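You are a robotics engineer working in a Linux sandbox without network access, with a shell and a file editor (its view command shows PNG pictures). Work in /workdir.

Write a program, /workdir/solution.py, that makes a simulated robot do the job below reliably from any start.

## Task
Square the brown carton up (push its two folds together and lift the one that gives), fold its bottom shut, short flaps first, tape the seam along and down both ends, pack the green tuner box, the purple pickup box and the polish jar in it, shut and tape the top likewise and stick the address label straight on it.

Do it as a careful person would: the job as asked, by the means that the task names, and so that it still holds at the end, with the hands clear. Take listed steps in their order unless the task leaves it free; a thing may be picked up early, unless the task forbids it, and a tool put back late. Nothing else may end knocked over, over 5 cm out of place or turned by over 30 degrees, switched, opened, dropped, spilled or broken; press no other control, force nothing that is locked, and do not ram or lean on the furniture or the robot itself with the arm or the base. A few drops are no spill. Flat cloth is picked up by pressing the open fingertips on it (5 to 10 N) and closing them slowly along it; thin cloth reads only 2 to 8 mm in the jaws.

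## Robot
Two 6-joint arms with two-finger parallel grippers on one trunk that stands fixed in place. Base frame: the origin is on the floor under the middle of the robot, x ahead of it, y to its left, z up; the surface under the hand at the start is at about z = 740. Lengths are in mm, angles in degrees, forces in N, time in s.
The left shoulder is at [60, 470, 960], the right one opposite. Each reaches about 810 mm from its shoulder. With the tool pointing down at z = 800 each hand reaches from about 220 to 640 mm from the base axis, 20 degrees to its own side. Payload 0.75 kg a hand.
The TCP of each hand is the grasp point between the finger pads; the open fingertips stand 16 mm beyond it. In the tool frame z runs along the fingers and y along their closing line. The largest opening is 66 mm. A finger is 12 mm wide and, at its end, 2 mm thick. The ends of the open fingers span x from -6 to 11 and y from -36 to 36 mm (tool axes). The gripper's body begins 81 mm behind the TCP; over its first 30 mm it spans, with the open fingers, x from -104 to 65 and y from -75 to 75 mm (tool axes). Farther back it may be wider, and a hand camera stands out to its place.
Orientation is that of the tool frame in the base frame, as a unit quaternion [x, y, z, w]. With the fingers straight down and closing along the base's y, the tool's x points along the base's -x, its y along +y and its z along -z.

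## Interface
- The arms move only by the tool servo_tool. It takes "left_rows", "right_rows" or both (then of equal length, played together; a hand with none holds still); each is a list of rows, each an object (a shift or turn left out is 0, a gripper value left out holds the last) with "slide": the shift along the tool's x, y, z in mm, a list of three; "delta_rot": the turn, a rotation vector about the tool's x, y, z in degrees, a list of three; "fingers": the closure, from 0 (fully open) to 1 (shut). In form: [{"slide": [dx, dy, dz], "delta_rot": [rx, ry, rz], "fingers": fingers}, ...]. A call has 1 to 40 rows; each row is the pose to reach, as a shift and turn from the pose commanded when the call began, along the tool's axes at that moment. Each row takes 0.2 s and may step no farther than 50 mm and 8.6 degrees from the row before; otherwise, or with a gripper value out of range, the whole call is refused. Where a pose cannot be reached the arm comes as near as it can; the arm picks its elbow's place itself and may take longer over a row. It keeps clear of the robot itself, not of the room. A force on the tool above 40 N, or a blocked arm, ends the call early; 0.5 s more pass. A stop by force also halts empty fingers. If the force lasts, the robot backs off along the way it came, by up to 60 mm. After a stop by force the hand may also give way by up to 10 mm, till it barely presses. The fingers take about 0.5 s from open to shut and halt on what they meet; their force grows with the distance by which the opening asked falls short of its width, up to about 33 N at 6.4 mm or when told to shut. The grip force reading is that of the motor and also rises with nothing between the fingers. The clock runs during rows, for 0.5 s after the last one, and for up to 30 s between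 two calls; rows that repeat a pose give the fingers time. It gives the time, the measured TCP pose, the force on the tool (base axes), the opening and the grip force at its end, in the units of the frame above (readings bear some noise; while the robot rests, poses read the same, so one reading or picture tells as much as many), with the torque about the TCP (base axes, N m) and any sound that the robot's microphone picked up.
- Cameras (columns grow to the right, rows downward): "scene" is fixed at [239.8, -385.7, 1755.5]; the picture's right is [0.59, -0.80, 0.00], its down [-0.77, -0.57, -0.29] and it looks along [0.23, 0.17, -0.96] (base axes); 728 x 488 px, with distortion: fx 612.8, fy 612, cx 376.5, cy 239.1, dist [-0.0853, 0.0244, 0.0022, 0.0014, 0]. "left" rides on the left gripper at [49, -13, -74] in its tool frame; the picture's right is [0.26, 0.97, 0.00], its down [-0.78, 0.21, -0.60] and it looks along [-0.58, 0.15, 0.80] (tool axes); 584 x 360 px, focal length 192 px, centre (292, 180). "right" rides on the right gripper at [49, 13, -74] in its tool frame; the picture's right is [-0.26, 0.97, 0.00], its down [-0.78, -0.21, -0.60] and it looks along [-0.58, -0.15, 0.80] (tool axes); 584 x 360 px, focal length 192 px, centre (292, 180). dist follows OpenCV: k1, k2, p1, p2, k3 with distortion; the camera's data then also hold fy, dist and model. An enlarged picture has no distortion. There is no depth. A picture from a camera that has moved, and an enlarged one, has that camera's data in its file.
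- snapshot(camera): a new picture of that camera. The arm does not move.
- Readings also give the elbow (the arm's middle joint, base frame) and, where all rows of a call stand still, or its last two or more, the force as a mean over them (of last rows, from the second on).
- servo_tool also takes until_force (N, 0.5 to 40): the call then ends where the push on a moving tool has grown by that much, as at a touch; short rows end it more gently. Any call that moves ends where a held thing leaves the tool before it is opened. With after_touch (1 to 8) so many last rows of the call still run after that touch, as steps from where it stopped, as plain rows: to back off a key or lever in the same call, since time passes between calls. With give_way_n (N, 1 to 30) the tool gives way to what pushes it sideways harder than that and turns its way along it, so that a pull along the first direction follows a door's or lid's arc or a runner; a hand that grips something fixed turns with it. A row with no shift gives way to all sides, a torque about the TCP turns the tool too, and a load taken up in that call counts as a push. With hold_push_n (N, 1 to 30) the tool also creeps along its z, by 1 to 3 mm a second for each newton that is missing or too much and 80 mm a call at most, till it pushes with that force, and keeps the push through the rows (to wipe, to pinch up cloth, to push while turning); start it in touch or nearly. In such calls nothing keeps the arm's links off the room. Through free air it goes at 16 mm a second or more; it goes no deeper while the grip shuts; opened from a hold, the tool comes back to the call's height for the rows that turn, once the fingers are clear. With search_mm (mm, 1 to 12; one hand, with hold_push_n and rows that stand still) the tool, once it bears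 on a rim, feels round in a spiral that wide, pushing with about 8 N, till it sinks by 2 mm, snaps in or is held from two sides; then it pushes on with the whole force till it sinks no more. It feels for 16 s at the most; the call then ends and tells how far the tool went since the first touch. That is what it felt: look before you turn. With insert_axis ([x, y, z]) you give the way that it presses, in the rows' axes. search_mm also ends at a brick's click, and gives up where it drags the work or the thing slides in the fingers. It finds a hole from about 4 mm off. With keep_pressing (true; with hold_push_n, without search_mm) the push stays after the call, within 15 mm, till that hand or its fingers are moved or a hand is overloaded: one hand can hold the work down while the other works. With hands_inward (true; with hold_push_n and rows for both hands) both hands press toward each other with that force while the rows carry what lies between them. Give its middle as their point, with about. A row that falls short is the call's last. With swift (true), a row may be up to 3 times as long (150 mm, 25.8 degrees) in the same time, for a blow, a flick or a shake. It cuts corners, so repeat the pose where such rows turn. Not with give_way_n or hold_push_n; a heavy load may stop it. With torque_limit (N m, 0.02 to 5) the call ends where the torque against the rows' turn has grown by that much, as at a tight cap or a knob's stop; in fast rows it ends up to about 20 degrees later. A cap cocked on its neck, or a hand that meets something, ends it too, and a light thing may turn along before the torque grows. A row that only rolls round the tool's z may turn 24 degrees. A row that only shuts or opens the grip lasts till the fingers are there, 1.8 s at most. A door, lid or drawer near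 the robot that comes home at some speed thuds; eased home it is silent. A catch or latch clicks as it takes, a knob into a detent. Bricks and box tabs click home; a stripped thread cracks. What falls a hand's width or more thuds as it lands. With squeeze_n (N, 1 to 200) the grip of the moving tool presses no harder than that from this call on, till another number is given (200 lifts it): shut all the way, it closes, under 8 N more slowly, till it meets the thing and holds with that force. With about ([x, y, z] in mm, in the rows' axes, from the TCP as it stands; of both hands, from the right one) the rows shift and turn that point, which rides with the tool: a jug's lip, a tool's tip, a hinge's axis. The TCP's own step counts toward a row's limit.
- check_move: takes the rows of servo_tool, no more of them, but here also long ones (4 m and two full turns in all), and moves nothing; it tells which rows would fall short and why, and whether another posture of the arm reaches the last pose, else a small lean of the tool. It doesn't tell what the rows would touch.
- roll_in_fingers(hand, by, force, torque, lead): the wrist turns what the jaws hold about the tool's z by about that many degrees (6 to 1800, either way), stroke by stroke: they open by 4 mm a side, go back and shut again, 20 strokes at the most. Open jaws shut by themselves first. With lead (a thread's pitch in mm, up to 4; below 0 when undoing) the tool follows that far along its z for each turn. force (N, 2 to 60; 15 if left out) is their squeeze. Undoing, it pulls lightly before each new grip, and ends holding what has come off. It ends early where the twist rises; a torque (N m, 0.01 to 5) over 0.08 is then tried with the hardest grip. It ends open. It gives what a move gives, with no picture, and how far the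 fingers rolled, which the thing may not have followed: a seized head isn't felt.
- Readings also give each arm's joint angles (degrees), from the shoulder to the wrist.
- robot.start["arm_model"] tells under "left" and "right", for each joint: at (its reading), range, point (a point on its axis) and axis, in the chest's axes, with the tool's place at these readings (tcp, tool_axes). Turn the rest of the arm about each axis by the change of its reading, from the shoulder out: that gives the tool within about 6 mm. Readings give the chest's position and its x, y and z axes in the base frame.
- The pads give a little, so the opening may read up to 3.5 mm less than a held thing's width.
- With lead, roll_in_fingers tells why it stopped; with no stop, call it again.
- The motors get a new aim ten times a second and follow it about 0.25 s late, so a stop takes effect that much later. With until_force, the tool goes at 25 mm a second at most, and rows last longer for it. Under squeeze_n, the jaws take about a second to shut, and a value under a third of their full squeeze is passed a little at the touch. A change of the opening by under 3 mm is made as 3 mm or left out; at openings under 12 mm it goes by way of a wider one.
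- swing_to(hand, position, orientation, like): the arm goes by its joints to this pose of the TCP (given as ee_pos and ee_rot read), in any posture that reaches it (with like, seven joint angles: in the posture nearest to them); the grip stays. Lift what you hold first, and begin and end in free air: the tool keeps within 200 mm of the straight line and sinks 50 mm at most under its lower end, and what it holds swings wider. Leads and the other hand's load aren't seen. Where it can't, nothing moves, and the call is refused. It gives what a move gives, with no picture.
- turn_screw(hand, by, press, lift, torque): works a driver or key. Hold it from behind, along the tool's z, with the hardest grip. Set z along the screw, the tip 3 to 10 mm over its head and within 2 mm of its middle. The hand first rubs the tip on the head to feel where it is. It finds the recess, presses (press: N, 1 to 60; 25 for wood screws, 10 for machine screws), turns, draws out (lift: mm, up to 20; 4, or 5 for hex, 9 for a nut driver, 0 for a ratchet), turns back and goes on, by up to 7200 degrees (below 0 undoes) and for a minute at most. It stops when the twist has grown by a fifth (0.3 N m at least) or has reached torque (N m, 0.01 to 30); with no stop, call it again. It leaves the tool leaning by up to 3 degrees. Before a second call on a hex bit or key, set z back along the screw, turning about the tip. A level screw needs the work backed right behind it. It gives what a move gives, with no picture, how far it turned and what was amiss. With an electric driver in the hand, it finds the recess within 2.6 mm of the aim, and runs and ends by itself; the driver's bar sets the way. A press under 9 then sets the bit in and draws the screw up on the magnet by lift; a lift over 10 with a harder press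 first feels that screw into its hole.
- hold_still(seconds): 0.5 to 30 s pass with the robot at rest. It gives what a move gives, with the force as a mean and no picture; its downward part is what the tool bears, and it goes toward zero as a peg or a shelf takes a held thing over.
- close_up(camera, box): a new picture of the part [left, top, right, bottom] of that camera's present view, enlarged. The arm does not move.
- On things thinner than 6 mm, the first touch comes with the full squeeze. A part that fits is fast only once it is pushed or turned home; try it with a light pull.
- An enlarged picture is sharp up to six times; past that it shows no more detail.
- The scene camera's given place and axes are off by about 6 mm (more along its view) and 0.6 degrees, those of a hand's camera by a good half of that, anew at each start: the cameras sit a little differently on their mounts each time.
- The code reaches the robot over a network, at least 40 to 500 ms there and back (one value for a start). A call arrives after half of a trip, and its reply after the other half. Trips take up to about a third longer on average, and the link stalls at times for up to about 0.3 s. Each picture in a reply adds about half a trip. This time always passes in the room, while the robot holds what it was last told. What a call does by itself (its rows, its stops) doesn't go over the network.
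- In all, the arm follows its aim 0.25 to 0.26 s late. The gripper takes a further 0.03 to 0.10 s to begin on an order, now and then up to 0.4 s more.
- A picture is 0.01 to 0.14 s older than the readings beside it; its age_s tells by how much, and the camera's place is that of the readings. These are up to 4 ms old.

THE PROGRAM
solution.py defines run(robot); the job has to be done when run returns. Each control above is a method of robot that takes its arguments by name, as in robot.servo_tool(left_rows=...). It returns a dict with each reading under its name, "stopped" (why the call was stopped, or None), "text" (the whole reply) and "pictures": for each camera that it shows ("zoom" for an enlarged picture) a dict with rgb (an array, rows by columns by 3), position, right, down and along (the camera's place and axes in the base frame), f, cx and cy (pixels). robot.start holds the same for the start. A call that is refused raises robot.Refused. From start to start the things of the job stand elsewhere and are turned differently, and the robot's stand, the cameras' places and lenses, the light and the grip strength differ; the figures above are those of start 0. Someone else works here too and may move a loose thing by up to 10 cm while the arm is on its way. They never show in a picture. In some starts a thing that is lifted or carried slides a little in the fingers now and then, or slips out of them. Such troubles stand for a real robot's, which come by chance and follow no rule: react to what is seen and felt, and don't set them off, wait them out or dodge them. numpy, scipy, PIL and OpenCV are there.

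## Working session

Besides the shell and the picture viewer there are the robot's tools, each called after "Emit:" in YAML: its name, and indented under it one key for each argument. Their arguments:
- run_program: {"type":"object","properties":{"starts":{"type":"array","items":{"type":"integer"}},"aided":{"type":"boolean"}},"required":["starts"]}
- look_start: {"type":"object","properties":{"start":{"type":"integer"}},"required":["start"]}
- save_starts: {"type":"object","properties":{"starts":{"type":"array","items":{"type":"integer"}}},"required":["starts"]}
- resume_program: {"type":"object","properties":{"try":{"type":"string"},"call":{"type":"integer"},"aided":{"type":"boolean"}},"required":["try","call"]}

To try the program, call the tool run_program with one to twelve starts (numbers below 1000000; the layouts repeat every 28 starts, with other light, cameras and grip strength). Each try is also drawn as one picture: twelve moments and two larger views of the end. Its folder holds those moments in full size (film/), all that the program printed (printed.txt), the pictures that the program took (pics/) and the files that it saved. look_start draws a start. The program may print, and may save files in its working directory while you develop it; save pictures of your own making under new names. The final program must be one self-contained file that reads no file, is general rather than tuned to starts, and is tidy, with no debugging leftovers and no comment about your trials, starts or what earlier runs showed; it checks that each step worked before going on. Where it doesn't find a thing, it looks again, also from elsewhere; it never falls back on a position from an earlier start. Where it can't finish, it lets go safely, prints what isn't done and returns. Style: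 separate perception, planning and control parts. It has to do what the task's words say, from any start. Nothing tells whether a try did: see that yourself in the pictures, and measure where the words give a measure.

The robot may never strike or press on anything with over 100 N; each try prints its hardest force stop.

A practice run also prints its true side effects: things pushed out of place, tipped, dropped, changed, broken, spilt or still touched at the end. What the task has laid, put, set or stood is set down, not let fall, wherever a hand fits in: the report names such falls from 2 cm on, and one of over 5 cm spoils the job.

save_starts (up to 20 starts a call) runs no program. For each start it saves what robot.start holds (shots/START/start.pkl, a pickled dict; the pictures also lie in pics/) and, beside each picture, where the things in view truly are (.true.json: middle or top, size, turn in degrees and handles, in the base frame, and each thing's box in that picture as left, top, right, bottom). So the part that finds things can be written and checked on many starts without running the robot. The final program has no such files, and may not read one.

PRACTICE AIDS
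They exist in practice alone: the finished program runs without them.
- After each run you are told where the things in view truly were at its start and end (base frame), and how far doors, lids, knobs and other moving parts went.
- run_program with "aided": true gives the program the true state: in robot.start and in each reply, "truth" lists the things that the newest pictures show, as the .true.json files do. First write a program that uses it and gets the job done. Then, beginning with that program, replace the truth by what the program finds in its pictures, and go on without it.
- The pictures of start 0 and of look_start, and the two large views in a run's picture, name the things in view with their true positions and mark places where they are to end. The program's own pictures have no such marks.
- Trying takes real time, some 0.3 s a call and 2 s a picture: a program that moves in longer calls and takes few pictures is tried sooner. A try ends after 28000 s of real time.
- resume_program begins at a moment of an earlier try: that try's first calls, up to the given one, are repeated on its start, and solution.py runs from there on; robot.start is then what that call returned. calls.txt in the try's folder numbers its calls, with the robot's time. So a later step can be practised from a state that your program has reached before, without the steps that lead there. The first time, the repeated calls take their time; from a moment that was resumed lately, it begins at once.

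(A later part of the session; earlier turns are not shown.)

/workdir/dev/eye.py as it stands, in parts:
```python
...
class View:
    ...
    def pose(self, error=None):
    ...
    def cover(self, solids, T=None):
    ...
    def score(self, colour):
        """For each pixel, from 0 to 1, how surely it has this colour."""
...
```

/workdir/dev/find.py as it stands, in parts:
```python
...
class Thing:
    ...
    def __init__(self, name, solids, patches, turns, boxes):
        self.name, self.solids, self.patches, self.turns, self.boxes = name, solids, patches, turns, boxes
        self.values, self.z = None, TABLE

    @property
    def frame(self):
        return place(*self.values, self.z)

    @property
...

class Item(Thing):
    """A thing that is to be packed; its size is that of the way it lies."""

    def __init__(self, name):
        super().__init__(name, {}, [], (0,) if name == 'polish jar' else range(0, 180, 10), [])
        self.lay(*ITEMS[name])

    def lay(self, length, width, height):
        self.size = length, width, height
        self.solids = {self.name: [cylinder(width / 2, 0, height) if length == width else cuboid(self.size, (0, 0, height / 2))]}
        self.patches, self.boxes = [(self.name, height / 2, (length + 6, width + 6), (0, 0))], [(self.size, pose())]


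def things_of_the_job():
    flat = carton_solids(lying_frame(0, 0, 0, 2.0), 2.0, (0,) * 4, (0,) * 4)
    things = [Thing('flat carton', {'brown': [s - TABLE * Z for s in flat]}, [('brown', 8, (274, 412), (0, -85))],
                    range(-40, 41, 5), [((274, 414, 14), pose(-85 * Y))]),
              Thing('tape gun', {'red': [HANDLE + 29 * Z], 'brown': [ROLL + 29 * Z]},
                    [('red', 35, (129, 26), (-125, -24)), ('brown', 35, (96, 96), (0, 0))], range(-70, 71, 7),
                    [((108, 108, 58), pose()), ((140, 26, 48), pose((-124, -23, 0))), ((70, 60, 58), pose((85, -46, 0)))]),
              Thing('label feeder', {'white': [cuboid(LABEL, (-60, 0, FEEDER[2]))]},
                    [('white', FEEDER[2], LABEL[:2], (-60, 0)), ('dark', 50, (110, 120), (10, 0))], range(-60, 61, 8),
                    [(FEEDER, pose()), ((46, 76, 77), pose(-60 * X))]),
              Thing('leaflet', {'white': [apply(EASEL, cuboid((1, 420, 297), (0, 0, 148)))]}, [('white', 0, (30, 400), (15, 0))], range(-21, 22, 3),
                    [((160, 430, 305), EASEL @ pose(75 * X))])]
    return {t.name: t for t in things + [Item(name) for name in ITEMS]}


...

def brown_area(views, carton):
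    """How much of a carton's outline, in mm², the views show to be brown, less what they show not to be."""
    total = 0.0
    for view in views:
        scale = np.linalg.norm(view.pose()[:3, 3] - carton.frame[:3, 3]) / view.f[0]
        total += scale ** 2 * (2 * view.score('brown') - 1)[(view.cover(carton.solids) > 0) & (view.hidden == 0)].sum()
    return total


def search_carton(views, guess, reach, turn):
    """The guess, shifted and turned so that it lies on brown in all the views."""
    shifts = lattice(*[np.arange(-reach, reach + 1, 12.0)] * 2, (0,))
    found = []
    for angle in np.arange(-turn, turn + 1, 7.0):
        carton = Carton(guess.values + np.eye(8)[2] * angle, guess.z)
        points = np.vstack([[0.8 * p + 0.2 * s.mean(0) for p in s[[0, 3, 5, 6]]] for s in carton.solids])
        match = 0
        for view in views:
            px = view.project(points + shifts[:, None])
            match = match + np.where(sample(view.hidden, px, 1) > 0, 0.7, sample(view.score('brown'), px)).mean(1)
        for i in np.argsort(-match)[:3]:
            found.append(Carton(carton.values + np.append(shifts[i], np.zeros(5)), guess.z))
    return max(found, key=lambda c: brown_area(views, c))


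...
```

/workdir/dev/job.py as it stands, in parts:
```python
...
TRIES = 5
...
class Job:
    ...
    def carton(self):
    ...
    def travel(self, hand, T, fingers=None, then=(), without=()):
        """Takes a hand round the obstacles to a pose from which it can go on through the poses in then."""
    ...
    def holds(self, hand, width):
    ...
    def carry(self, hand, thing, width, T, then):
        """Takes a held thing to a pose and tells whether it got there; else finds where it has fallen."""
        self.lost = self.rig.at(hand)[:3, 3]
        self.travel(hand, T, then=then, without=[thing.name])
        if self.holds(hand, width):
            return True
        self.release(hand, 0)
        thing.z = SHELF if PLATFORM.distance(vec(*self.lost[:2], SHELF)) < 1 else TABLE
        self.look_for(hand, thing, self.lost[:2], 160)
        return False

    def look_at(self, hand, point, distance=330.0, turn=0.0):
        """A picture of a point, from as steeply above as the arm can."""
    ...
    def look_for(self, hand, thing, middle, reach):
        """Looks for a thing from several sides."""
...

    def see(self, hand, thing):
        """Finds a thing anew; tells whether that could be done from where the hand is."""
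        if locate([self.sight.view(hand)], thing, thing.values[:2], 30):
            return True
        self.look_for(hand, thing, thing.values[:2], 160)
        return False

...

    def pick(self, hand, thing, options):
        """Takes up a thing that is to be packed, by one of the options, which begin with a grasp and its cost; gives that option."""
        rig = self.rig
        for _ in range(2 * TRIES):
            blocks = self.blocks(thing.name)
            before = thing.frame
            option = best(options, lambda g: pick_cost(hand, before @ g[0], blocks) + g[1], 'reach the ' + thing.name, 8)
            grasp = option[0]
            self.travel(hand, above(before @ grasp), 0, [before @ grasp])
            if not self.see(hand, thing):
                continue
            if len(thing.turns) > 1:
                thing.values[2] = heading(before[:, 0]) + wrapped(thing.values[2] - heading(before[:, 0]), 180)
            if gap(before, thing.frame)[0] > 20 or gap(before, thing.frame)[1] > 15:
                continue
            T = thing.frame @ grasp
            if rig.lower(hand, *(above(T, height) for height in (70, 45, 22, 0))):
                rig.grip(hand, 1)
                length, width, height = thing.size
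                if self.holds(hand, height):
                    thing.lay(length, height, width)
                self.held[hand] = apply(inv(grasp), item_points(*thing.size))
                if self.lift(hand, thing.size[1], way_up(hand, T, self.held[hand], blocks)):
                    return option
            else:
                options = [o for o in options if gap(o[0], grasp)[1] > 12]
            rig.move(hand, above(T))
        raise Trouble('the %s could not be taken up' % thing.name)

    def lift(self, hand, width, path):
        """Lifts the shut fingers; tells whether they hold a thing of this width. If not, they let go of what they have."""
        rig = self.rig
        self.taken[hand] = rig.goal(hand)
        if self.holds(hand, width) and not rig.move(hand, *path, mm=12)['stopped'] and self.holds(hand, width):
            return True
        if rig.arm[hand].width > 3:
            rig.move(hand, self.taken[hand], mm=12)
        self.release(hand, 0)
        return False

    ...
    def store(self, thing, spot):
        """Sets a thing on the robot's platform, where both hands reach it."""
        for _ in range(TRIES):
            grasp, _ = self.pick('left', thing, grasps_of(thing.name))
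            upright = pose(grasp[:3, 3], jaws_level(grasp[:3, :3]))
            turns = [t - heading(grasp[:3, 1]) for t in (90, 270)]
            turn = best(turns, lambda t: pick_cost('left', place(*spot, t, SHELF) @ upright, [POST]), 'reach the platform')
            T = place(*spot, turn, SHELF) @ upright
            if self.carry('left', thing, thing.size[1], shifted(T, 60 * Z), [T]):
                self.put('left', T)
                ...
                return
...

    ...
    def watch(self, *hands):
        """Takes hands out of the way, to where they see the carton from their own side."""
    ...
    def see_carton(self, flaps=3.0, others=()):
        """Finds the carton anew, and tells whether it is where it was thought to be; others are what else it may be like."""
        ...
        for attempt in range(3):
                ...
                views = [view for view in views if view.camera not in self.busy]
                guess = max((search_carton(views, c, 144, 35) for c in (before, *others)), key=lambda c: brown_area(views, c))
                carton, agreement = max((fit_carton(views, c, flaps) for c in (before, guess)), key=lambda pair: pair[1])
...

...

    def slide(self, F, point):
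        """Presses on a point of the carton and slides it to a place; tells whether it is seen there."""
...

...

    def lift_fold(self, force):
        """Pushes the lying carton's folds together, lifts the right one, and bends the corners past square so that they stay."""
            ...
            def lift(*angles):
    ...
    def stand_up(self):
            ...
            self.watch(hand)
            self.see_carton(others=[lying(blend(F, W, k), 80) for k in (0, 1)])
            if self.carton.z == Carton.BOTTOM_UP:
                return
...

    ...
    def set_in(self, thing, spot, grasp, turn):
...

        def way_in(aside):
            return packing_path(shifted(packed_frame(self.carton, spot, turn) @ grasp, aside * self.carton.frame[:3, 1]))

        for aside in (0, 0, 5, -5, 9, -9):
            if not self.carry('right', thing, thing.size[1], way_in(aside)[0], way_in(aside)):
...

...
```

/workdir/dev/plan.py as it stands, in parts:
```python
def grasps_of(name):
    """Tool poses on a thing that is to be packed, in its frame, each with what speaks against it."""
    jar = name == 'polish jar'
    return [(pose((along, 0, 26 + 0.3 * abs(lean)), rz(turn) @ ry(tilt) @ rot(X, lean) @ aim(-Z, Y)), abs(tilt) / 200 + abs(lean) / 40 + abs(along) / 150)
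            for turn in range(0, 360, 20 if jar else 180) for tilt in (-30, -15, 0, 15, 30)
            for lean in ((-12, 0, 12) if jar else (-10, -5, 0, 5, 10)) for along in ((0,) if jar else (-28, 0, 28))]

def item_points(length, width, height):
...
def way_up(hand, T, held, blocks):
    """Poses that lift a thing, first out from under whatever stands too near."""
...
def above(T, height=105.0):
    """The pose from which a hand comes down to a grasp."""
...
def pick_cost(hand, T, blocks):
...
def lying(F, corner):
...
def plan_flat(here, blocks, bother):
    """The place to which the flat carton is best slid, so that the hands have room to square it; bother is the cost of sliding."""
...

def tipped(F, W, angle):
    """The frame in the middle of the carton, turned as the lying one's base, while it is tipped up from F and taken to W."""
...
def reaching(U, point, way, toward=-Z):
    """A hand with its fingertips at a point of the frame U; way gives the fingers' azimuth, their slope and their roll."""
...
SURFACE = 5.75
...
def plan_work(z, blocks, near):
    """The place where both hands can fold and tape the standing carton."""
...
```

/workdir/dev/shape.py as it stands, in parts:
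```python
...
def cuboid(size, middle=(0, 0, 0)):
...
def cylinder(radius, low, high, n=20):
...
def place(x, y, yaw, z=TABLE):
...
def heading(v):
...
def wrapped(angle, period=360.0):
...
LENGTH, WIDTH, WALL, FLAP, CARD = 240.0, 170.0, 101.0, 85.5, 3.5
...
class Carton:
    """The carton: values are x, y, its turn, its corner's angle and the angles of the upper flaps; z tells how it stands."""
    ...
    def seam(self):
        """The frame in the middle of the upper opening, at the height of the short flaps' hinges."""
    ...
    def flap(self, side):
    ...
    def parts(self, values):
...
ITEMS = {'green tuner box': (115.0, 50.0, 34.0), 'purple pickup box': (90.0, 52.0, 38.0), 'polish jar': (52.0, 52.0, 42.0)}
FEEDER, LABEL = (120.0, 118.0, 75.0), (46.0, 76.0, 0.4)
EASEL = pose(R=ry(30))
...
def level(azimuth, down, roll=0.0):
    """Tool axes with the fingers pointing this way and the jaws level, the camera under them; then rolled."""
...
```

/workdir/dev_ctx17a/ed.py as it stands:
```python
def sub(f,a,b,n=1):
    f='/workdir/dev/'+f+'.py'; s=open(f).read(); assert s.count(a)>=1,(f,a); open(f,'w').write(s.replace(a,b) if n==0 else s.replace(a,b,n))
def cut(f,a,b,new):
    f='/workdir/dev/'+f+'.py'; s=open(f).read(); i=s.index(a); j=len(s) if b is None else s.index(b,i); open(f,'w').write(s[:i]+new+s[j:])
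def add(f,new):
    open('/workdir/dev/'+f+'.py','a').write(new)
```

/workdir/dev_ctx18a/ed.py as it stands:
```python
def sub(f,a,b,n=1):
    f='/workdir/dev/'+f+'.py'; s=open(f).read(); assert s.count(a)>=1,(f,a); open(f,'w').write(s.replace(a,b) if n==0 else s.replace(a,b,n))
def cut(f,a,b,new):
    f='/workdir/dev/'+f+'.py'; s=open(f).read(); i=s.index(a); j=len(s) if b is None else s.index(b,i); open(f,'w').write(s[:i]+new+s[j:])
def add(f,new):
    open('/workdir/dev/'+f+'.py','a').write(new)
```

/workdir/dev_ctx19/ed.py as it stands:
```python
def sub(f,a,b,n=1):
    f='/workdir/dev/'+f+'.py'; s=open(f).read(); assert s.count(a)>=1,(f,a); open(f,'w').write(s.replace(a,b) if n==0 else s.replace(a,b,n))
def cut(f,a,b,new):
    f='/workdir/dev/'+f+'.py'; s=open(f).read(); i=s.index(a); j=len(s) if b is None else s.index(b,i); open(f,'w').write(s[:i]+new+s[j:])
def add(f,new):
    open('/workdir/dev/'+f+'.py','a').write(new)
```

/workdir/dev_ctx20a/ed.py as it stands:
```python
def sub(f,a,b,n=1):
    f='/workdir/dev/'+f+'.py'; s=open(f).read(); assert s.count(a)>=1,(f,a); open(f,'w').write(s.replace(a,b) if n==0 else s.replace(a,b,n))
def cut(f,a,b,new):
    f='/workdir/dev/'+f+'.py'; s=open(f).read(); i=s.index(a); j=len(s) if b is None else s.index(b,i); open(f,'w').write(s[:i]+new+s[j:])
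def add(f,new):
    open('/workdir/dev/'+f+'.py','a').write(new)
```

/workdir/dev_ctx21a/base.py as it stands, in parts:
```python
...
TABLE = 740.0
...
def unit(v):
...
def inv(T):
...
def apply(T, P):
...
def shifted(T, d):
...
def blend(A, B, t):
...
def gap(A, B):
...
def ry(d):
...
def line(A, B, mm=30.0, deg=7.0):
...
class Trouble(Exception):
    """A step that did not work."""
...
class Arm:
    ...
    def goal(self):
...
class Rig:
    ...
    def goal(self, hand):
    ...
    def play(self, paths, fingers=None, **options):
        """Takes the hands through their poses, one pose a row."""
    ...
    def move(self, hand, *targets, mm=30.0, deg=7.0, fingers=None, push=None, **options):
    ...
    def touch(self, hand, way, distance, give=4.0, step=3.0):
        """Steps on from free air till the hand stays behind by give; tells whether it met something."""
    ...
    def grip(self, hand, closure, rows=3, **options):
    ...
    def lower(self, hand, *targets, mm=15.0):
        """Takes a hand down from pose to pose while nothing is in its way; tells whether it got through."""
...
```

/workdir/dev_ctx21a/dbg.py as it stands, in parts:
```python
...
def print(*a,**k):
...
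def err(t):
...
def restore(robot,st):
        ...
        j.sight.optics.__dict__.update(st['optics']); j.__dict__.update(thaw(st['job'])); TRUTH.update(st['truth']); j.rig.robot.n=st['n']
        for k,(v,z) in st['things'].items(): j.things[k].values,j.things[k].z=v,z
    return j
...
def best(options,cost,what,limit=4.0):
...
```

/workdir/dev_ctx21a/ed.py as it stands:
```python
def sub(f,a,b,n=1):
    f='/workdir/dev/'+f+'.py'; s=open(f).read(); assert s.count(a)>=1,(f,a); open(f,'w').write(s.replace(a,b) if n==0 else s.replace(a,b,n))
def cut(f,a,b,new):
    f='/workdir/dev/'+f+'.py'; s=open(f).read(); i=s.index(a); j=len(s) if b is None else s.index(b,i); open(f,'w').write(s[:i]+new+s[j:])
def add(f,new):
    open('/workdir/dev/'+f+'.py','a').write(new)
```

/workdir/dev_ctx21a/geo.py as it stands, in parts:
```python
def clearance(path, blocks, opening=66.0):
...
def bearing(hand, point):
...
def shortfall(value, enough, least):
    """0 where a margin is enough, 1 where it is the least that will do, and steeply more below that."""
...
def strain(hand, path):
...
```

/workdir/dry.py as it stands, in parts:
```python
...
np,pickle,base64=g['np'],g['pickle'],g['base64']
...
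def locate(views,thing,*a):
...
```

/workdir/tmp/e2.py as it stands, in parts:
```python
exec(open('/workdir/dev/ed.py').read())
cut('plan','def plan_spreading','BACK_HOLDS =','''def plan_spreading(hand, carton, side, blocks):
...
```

View /workdir/runs/102_start50/film.png

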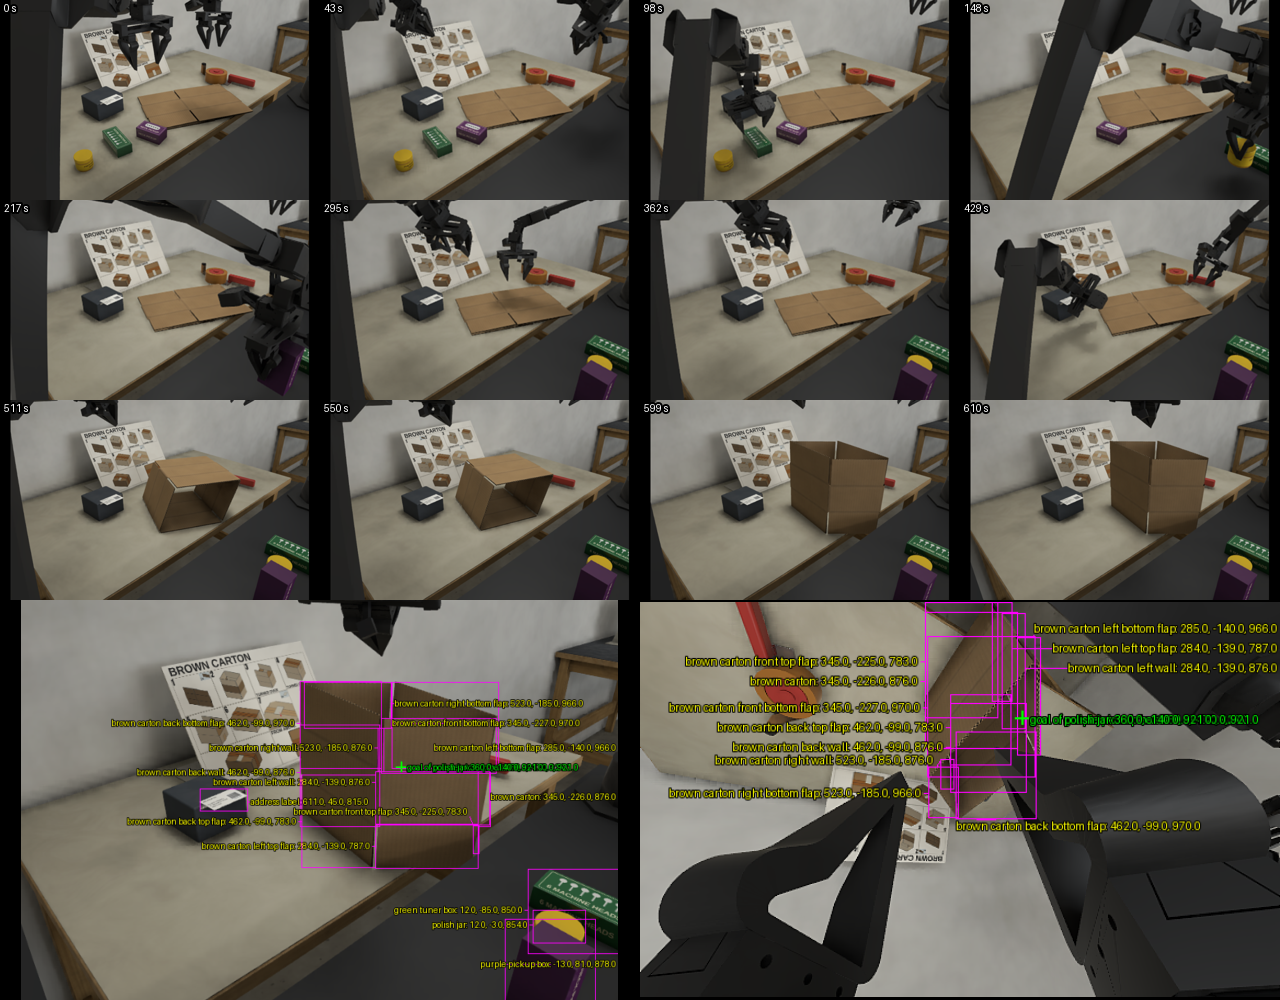

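```bash
cd /workdir; for d in runs/09[1-9]_* runs/10*; do n=$(grep -c "plan slide the carton" $d/log.txt); echo "$(basename $d) slides $n | $(grep "plan stand" $d/log.txt | cut -c25- | tr '\n' ' ') | $(grep "plan square" $d/log.txt | cut -c23- | tr '\n' ' ') | $(grep "stand_up done" $d/log.txt | sed 's/.*wall/wall/' | cut -c1-8)"; done | grep -v "slides 0 |  |  |"; sed -n 1,75p dev/geo.py
```

```text
091_start10 slides 1 | ((390 -170 40) (1 50 5 0)) 0.1  |  ((-90 0) 0) 0.0  | wall 82;
091_start12 slides 1 | ((360 -230 40) (1 50 28 0)) 0.9  |  ((-90 0) 0) 0.2  | wall 80;
091_start18 slides 1 | ((360 -230 40) (1 50 28 0)) 0.9  |  ((-75 180) 0) 1.7  | wall 84;
091_start19 slides 1 | ((360 -230 40) (1 50 28 0)) 0.9  |  ((-75 180) 25) 3.2  | wall 82;
091_start20 slides 1 | ((360 -230 40) (1 50 28 0)) 0.9  |  ((-90 0) 0) 0.3  | wall 67;
091_start44 slides 2 | ((350 -230 20) (-1 50 28 0)) 0.7 ((360 -230 40) (1 50 28 0)) 0.9  |  ((-90 0) 0) 0.1  ((-90 0) 0) 0.2  | wall 81;
091_start5 slides 0 | ((360 -230 40) (1 50 20 0)) 0.2  |  ((-90 0) 0) 0.0  | wall 66;
091_start9 slides 1 | ((360 -230 40) (1 50 28 0)) 0.9  |  ((-75 0) 25) 0.9  | wall 82;
093_start11 slides 0 | ((350 -230 20) (-1 50 28 0)) 0.4  |  ((-90 180) 50) 0.7  | wall 84;
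093_start13 slides 1 | ((350 -230 20) (-1 50 28 0)) 0.6  |  ((-90 0) 0) 0.0  | wall 84;
093_start14 slides 7 |  |  | 
093_start15 slides 0 | ((360 -230 40) (1 50 28 0)) 0.9  |  ((-75 0) 0) 0.8  | wall 83;
093_start28 slides 1 |  |  ((-75 0) 0) 0.5  ((-75 0) 0) 0.5  ((-75 0) 0) 0.5  ((-75 0) 0) 0.5  ((-75 0) 0) 0.5  ((-75 0) 0) 0.5  ((-75 0) 0) 0.5  | 
093_start3 slides 1 | ((360 -230 40) (1 50 28 0)) 0.9  |  ((-75 0) 0) 0.6  | wall 68;
093_start44 slides 1 | ((360 -230 40) (1 50 28 0)) 0.9  |  ((-90 0) 0) 0.1  | wall 78;
093_start5 slides 0 | ((360 -230 40) (1 50 20 0)) 0.3  |  ((-90 0) 0) 0.0  ((-90 0) 0) 0.0  | wall 67;
093_start8 slides 1 | ((390 -170 40) (1 50 5 0)) 0.1  |  ((-90 0) 0) 1.7  | wall 77;
097_start17 slides 1 | ((390 -170 40) (1 50 5 0)) 0.1  |  ((-75 0) 0) 0.3  | wall 82;
097_start21 slides 1 | ((360 -230 40) (1 50 28 0)) 0.9  |  ((-90 0) 0) 0.2  | wall 56;
097_start22 slides 4 | ((360 -230 40) (1 50 20 0)) 0.2 ((350 -230 20) (-1 15 28 0)) 0.3 ((350 -230 20) (-1 15 28 0)) 0.3 ((350 -230 20) (-1 15 28 0)) 0.3 ((350 -230 20) (-1 15 28 0)) 0.3  |  ((-60 0) 75) 4.1  | 
097_start23 slides 1 | ((360 -230 40) (1 50 28 0)) 0.9  |  ((-90 0) 50) 0.6  | wall 75;
097_start24 slides 1 | ((350 -230 20) (-1 50 28 0)) 0.6  |  ((-90 0) 50) 0.5  | wall 84;
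097_start25 slides 1 | ((350 -230 20) (-1 50 28 0)) 0.7  |  ((-90 0) 0) 0.5  | wall 86;
097_start26 slides 3 | ((390 -170 40) (1 50 5 0)) 0.1  |  ((-75 180) 75) 2.6  | wall 76;
097_start27 slides 1 | ((360 -230 40) (1 50 28 0)) 0.9  |  ((-90 180) 75) 0.9  | wall 78;
097_start56 slides 1 | ((360 -230 40) (1 50 28 0)) 0.9  |  ((-75 0) 0) 0.5  | wall 83;
097_start6 slides 1 | ((390 -170 40) (1 50 5 0)) 0.1  |  ((-60 0) 0) 1.5  | wall 82;
099_start16 slides 1 | ((360 -230 40) (1 50 28 0)) 0.9  |  ((-90 0) 0) 0.2  | wall 80;
099_start29 slides 1 | ((360 -230 40) (1 50 28 0)) 0.9  |  ((-75 0) 50) 1.5  | wall 83;
099_start30 slides 1 | ((360 -230 40) (1 50 28 0)) 0.9  |  ((-90 0) 0) 0.3  | wall 82;
099_start31 slides 1 | ((360 -230 40) (1 50 28 0)) 0.9  |  ((-90 180) 0) 0.7  | wall 66;
099_start35 slides 0 | ((390 -230 40) (1 50 20 0)) 0.6  |  ((-75 0) 0) 0.3  | wall 73;
099_start42 slides 1 | ((350 -230 20) (-1 50 28 0)) 0.4  |  ((-75 0) 25) 0.8  | wall 86;
099_start43 slides 0 | ((360 -230 40) (1 50 28 0)) 0.9  |  ((-75 0) 0) 0.8  | wall 83;
099_start54 slides 3 | ((390 -170 40) (1 50 5 0)) 0.3  |  ((-75 180) 75) 2.5  | wall 80;
099_start84 slides 1 | ((360 -230 40) (1 50 28 0)) 0.9  |  ((-75 0) 0) 0.5  | wall 83;
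102_start50 slides 4 | ((350 -230 20) (-1 50 28 0)) 0.6 ((360 -230 40) (1 50 20 0)) 0.2  |  ((-60 180) 50) 5.1  | 
def clearance(path, blocks, opening=66.0):
    points = hand_points(opening)
    points = np.vstack([apply(T, points) for T in path])
    return min([999.0] + [float(b.distance(points).min()) for b in blocks])


def ease(hand, path, flip=0):
    """How far, in degrees, an arm stays from its limits, its own body and a straight wrist along a path; below 0: out of reach."""
    first = postures(hand, path[0])
    qs = follow(hand, path, first[flip]) if first else None
    if qs is None or min(margin(q) for q in qs) < 0.5:
        return -99.0
    points = np.vstack([apply(T, hand_points()) for T in path])
    own = np.hypot(points[:, 0] - 60, points[:, 1] - 470 * SIDE[hand]).min() - 95
    step = np.abs(np.diff(qs, axis=0)).max() if len(qs) > 1 else 0
    return min(min(margin(q) for q in qs), (qs[:, 2].min() - 18), 160 - qs[:, 2].max(), np.abs(qs[:, 4]).min() - 4,
               PLATFORM.distance(points).min() - 8, POST.distance(points).min(), own, 60 - step)


def way_round(hand, qa, qb, blocks, held=None, attempt=0):
    """Joint angles that take an arm from qa to qb clear of the obstacles."""
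    room = 25.0 + 15 * attempt
    points = hand_points() if held is None else np.vstack([hand_points(), held])
    blocks = blocks + [TOP, PLATFORM, POST, column(hand)]

    def free(q):
        _, fore, _, tool = links(hand, q)
        P = np.vstack([apply(tool, points), apply(fore, FOREARM)])
        return np.array([b.distance(P).min() for b in blocks]), tool[:3, 3]

    (ca, pa), (cb, pb) = free(qa), free(qb)

    def steps(a, b):
        n = int(np.ceil(np.max(np.abs(b - a) / (3, 3, 4, 6, 6, 6)))) + 1
        return np.linspace(a, b, n + 1)[1:]

    def passable(a, b):
        qs = steps(a, b)
        for q in qs[np.argsort(np.arange(len(qs)) % 4, kind='stable')]:
            c, p = free(q)
            need = np.minimum(room, np.minimum(ca + 0.15 * np.linalg.norm(p - pa), cb + 0.15 * np.linalg.norm(p - pb)) - 3)
            if (c < need).any():
                return False
        return True

    def length(qs):
        return np.linalg.norm(np.diff(qs, axis=0) * (1, 1, 1, 0.6, 0.6, 0.4), axis=1).sum()

    if passable(qa, qb):
        return list(steps(qa, qb))
    rng = np.random.default_rng(attempt)
    low, high = vec(-25, -45, 20, -150, 8, -172), vec(100, 68, 150, 150, 118, 172)
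    for spread in (0.5, 1.0, 1.6):
        near = [[q] + [v for v in (np.clip(q + spread * rng.normal((0, -14, 0, 0, -8, 0), (16, 14, 14, 14, 22, 14)), low, high)
                                   for _ in range(30)) if passable(q, v)] for q in (qa, qb)]
        for way in sorted(([qa, a, b, qb] for a in near[0] for b in near[1]), key=length)[:150]:
            if passable(way[1], way[2]):
                return [q for a, b in zip(way, way[1:]) if a is not b for q in steps(a, b)]
    raise Trouble('the %s arm finds no way round' % hand)


def looking(hand, target, azimuth, down, distance, roll=0.0):
    """The pose in which a hand's camera sees a target beyond the fingertips, along the given direction."""
    R = level(azimuth, down, roll) @ ry(9)
    return pose(np.asarray(target, float) - distance * direction(azimuth, down) - R @ vec(49, -13 * SIDE[hand], -74), R)


def bearing(hand, point):
    return heading(np.asarray(point)[:2] - (60, 470 * SIDE[hand]))


def shortfall(value, enough, least):
    """0 where a margin is enough, 1 where it is the least that will do, and steeply more below that."""
    return (max(enough - value, 0) / (enough - least)) ** 2
```

```bash
cd /workdir; cat > tmp/e3.py <<'EOF'
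exec(open('/workdir/dev/ed.py').read())
# stances
cut('find','class Item(Thing):','def things_of_the_job','''class Item(Thing):
    """A thing that is to be packed. After a fall a box may lie on its side, which changes its size, or stand on its end."""

    def __init__(self, name):
        super().__init__(name, {}, [], range(0, 180, 10) if name in BOXES else (0,), [])
        self.lay(ITEMS[name])

    def lay(self, size, on_end=False):
        length, width, height = self.size = size
        self.stance = pose((height / 2, 0, length / 2), ry(-90)) if on_end else pose()
        solid = apply(self.stance, cuboid(size, (0, 0, height / 2)) if self.name in BOXES else cylinder(length / 2, 0, height))
        extent = np.ptp(solid, axis=0)
        self.solids, self.patches, self.boxes = {self.name: [solid]}, [(self.name, extent[2] / 2, extent[:2] + 6, (0, 0))], [(size, pose())]


''')
sub('find','''        self.values, self.z = None, TABLE

    @property
    def frame(self):
        return place(*self.values, self.z)
''','''        self.values, self.z, self.stance = None, TABLE, pose()

    @property
    def frame(self):
        return place(*self.values, self.z) @ self.stance
''')
sub('shape',"FEEDER, LABEL =","BOXES = ('green tuner box', 'purple pickup box')\nFEEDER, LABEL =")
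cut('find','def brown_area','def search_carton','''def shown_area(views, thing):
    """How much of a thing's outline, in mm², the views show to have its colour, less what they show not to."""
    total = 0.0
    for view in views:
        scale = np.linalg.norm(view.pose()[:3, 3] - thing.frame[:3, 3]) / view.f[0]
        for colour, solids in thing.parts(thing.values).items():
            total += scale ** 2 * (2 * view.score(colour) - 1)[(view.cover(solids) > 0) & (view.hidden == 0)].sum()
    return total


def locate_fallen(views, box):
    """Finds on which of its faces a box has come to lie, and where."""
    flat, middle, found = ITEMS[box.name], box.values[:2], [(-np.inf, (box.size,), box.values)]
    for stance in ((flat,), ((flat[0], flat[2], flat[1]),), (flat, True)):
        box.lay(*stance)
        if locate(views, box, middle, 60):
            found.append((shown_area(views, box), stance, box.values))
    _, stance, box.values = max(found, key=lambda f: f[0])
    box.lay(*stance)


''')
sub('find','brown_area','shown_area',0); sub('job','brown_area','shown_area',0)
sub('plan','''    jar = name == 'polish jar'
''','''    jar = name not in BOXES
''')
sub('plan',"def grasps_of(name):","def grasps_of(name, tilts=(-30, -15, 0, 15, 30)):")
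sub('plan',"for tilt in (-30, -15, 0, 15, 30)\n","for tilt in tilts\n")
sub('job','''        self.look_for(hand, thing, self.lost[:2], 160)
        return False
''','''        self.find_fallen(hand, thing, self.lost[:2])
        return False
''')
sub('job','''    def see(self, hand, thing):''','''    def find_fallen(self, hand, thing, middle):
        self.look_for(hand, thing, middle, 160)
        if thing.name in BOXES:
            locate_fallen([self.look_at(hand, (*thing.values[:2], thing.z), 330, turn) for turn in (-35, 35)], thing)
            outward = bearing(hand, thing.values)
            thing.values[2] = outward + wrapped(thing.values[2] - outward, 180)

    def see(self, hand, thing):''')
cut('job','    def pick(self, hand, thing, options):','    def lift(self','''    def pick(self, hand, thing, options):
        """Takes up a thing that is to be packed, by one of the options, which begin with a grasp and its cost; gives that option."""
        rig = self.rig
        for _ in range(2 * TRIES):
            blocks, before, turn = self.blocks(thing.name), thing.frame, thing.values[2]
            option = best([o for o in options if (before @ o[0])[2, 2] < -0.65], lambda o: pick_cost(hand, before @ o[0], blocks) + o[1],
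                          'reach the ' + thing.name, 8)
            grasp = option[0]
            self.travel(hand, above(before @ grasp), 0, [before @ grasp])
            if not self.see(hand, thing):
                continue
            thing.values[2] = turn + wrapped(thing.values[2] - turn, 180) * (thing.name in BOXES)
            if gap(before, thing.frame)[0] > 20 or gap(before, thing.frame)[1] > 15:
                continue
            T = thing.frame @ grasp
            if not rig.lower(hand, *(above(T, height) for height in (70, 45, 22, 0))):
                options = [o for o in options if gap(o[0], grasp)[1] > 12]
                rig.move(hand, above(T))
                continue
            rig.grip(hand, 1)
            length, width, height = thing.size
            if self.holds(hand, height):
                thing.lay((length, height, width))
            self.held[hand] = apply(inv(grasp), item_points(*thing.size))
            if self.lift(hand, thing.size[1], way_up(hand, T, self.held[hand], blocks)):
                thing.lay(thing.size)
                return option
            rig.move(hand, above(T))
            self.find_fallen(hand, thing, thing.values[:2])
        raise Trouble('the %s could not be taken up' % thing.name)

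''')
sub('job',"grasp, _ = self.pick('left', thing, grasps_of(thing.name))","grasp, _ = self.pick('left', thing, grasps_of(thing.name) + [(g, cost + 3) for g, cost in grasps_of(thing.name, (-45, 45))])")
# sliding
cut('job','    def slide(self, F, point):','    def lift_fold','''    def slide(self, F, grasps):
        """Presses on the carton with the hands that have a grasp, and slides it to a place; tells whether it is seen there."""
        rig, here, pressed = self.rig, self.carton.base, {}
        press = -(3 if self.carton.z == Carton.LYING else 8) * Z
        self.watch('left')
        for hand, grasp in grasps.items():
            self.travel(hand, above(here @ grasp), float(hand == 'left'), [here @ grasp])
            if hand == 'right' and not self.see_carton():
                return False
            rig.move(hand, shifted(here @ grasp, 10 * Z), mm=20)
            rig.touch(hand, -Z, 24, 3)
            pressed[hand] = inv(here) @ rig.goal(hand)
            rig.move(hand, rig.goal(hand), push=press)
        shares = np.linspace(0, 1, max(len(line(here @ g, F @ g, 8, 2)) for g in pressed.values()) + 1)[1:]
        rig.play({h: [blend(here, F, t) @ g for t in shares] for h, g in pressed.items()})
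        rig.play({h: [F @ g] for h, g in pressed.items()}, push={h: press + 2.5 * unit(((F - here) @ g)[:3, 3] + 1e-6) for h, g in pressed.items()})
        for hand, grasp in grasps.items():
            rig.move(hand, shifted(F @ grasp, 20 * Z), above(F @ grasp), push=0 * Z)
        self.carton.values[:3] = (*F[:2, 3], heading(F[:, 0]))
        self.watch(*grasps)
        return self.see_carton()

    def slide_flat(self):
        """Takes the flat carton to where there is room to open it; with both hands if it does not turn with one."""
        for attempt in range(TRIES):
            here, blocks = self.carton.base, self.blocks('carton')
            F = plan_flat(here, blocks, 0.3 + attempt ** 2 / 2)
            if F is here:
                return
            both = attempt and gap(here, F)[1] > 8 and plan_swivelling(here, F, blocks)
            if self.slide(F, both or plan_sliding(here, F, (0, -WIDTH / 2, 10))):
                return

    def slide_back(self):
        """Takes the shut carton back to where both hands can work on it, if it has strayed."""
        for _ in range(3):
            here, F = self.carton.base, place(*plan_work(self.carton.z, self.blocks('carton'), self.carton.values[:2]))
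            shift, turn = gap(here, F)
            if shift < 28 and turn < 12:
                return
            self.slide(F, plan_sliding(here, F, (0, 0, self.carton.seam[2, 3] + SURFACE - TABLE)))

''')
sub('plan','def tipped(F, W, angle):','''def plan_sliding(here, F, point):
    """The right hand's open fingertips on a point of the carton, as that is slid from here to F."""
    grasps = [pose(np.add(point, 16 * Z), level(a, 90)) for a in range(0, 360, 30)]
    return {'right': best(grasps, lambda g: strain('right', [above(here @ g), here @ g, F @ g]), 'slide the carton')}


def plan_swivelling(here, F, blocks):
    """Both hands' fingertips on the flat carton, far apart; None where the left hand has no room for that."""
    def cost(grasp):
        path = [above(here @ grasp), here @ grasp, F @ grasp]
        return strain('left', path) + shortfall(clearance(path, blocks, 0), 25, 8)

    left = min((reaching(pose(), (x, 70, 10), (azimuth, down, roll)) for x in (0, -60) for azimuth in (-75, -50, -25) for down in (65, 50, 40)
                for roll in (0, 180)), key=cost)
    return dict(plan_sliding(here, F, (0, -180, 10)), left=left) if cost(left) < 3 else None


def tipped(F, W, angle):''')
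sub('job','''            self.see_carton(others=[lying(blend(F, W, k), 80) for k in (0, 1)])
''','''            skewed = [Carton((*spot[:2], spot[2] + 90 - a, a, 0, 0, 0, 0), Carton.BOTTOM_UP) for a in (54, 68)]
            self.see_carton(others=skewed + [lying(blend(F, W, k), 80) for k in (0, 1)])
''')
sub('job','''        def way_in(aside):
            return''','''        def way_in(aside):
            aside += np.clip(0.7 * (self.carton.flap('back') - self.carton.flap('front')), -5, 5)
            return''')
sub('job','for aside in (0, 0, 5, -5, 9, -9):','for aside in (0, 0, 4, -4, 8, -8):')
sub('dbg','''        for k,(v,z) in st['things'].items(): j.things[k].values,j.things[k].z=v,z''','''        for k,(v,z) in st['things'].items(): j.things[k].values,j.things[k].z=v,z''')
add('dbg','''_fallen=locate_fallen
def locate_fallen(views,box):
    _fallen(views,box); print('   fallen',box.name,box.size,'on end' if box.stance[2,0]>0.5 else '',err(box))
''')
EOF
python3 tmp/e3.py; ./all.sh; timeout 200 ./dry.py 5 | tail -3; ./mk.py x_tipped,square_up,stand_up x @99_50:survey
```

```text
dry ok 5 t=953 cpu 51
resume /workdir/runs/099_start50 state n 30 first call 1 3.2 s servo_tool
```

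Emit:
resume_program:
  try: "099_start50"
  call: 72
  aided: true

```text
start 50: the program ran to its end; ended at 473 s after 140 calls; force stops 0; side effects: pc pickup is still touched; pc tuners is still touched; pc polish is still touched; picture: runs/103_start50/film.png
truly, at the start (base frame, mm): brown carton middle [500.0, -168.0, 742.0], turned -115.0 degrees; green tuner box middle [454.0, 132.0, 757.0], turned -8.0 degrees; brown carton inside top [459.0, -149.0, 828.0], turned -115.0 degrees; purple pickup box middle [413.0, 21.0, 759.0], turned -163.0 degrees; polish jar middle [437.0, 256.0, 761.0], turned -67.0 degrees; address label middle [611.0, 45.0, 815.0], turned -86.0 degrees; brown carton back bottom flap middle [343.0, -282.0, 752.0], turned to 0.0 degrees (shut 90.0, open 0.0); brown carton front bottom flap middle [415.0, -128.0, 742.0], turned to 0.0 degrees (shut 90.0, open 0.0); brown carton right bottom flap middle [331.0, -315.0, 745.0], turned to -0.0 degrees (shut 90.0, open 0.0); brown carton back wall middle [428.0, -322.0, 752.0], turned to 178.0 degrees (shut 90.0, open 0.0); brown carton left bottom flap middle [433.0, -98.0, 749.0], turned to 0.0 degrees (shut 90.0, open 0.0); brown carton left wall middle [515.0, -136.0, 749.0], turned to 2.0 degrees (shut 90.0, open 0.0); brown carton back top flap middle [513.0, -362.0, 752.0], turned to 0.0 degrees (shut 90.0, open 0.0); brown carton front top flap middle [585.0, -208.0, 742.0], turned to 0.0 degrees (shut 90.0, open 0.0); brown carton left top flap middle [596.0, -174.0, 749.0], turned to 0.0 degrees (shut 90.0, open 0.0); label feeder middle [670.0, 49.0, 777.0], turned -86.0 degrees
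truly, at the end (base frame, mm): brown carton middle [510.0, -227.0, 742.0], turned -115.0 degrees; green tuner box middle [12.0, -85.0, 850.0], turned -179.0 degrees; purple pickup box middle [-12.0, 80.0, 878.0], turned -74.0 degrees; polish jar middle [12.0, -3.0, 854.0], turned -66.0 degrees; address label middle [611.0, 45.0, 815.0], turned -86.0 degrees; brown carton back wall middle [472.0, -308.0, 890.0], turned to 121.9 degrees (shut 90.0, open 0.0); brown carton back top flap middle [557.0, -348.0, 890.0], turned to 0.0 degrees (shut 90.0, open 0.0); brown carton right wall middle [439.0, -378.0, 815.0], turned to 58.1 degrees (shut 90.0, open 0.0); brown carton back bottom flap middle [387.0, -268.0, 890.0], turned to 0.2 degrees (shut 90.0, open 0.0); brown carton right top flap middle [520.0, -416.0, 815.0], turned to 0.0 degrees (shut 90.0, open 0.0); brown carton right bottom flap middle [358.0, -339.0, 815.0], turned to 0.1 degrees (shut 90.0, open 0.0); red tape gun middle [514.0, -539.0, 769.0], turned 9.0 degrees; brown carton left bottom flap middle [461.0, -120.0, 816.0], turned to 1.0 degrees (shut 90.0, open 0.0)
truly, parts that move: brown carton back bottom flap turns from 90 (shut) to 0 (open) degrees: 0 at the start, 0 to 0.2 on the way, 0.2 at the end; brown carton front bottom flap turns from 90 (shut) to 0 (open) degrees: 0 at the start, -0.1 to 0.9 on the way, 0.9 at the end; brown carton right bottom flap turns from 90 (shut) to 0 (open) degrees: -0 at the start, -0 to 0.1 on the way, 0.1 at the end; brown carton back wall turns from 90 (shut) to 0 (open) degrees: 178 at the start, 45 to 178 on the way, 121.9 at the end; brown carton left bottom flap turns from 90 (shut) to 0 (open) degrees: 0 at the start, 0 to 1 on the way, 1 at the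 end; brown carton left wall turns from 90 (shut) to 0 (open) degrees: 2 at the start, 2 to 135 on the way, 58.1 at the end; brown carton back top flap turns from 90 (shut) to 0 (open) degrees: 0 at the start, 0 to 0 on the way, 0 at the end; brown carton front top flap turns from 90 (shut) to 0 (open) degrees: 0 at the start, 0 to 0.3 on the way, 0.3 at the end
FAILED stand_up Trouble('no way to square the carton')
```

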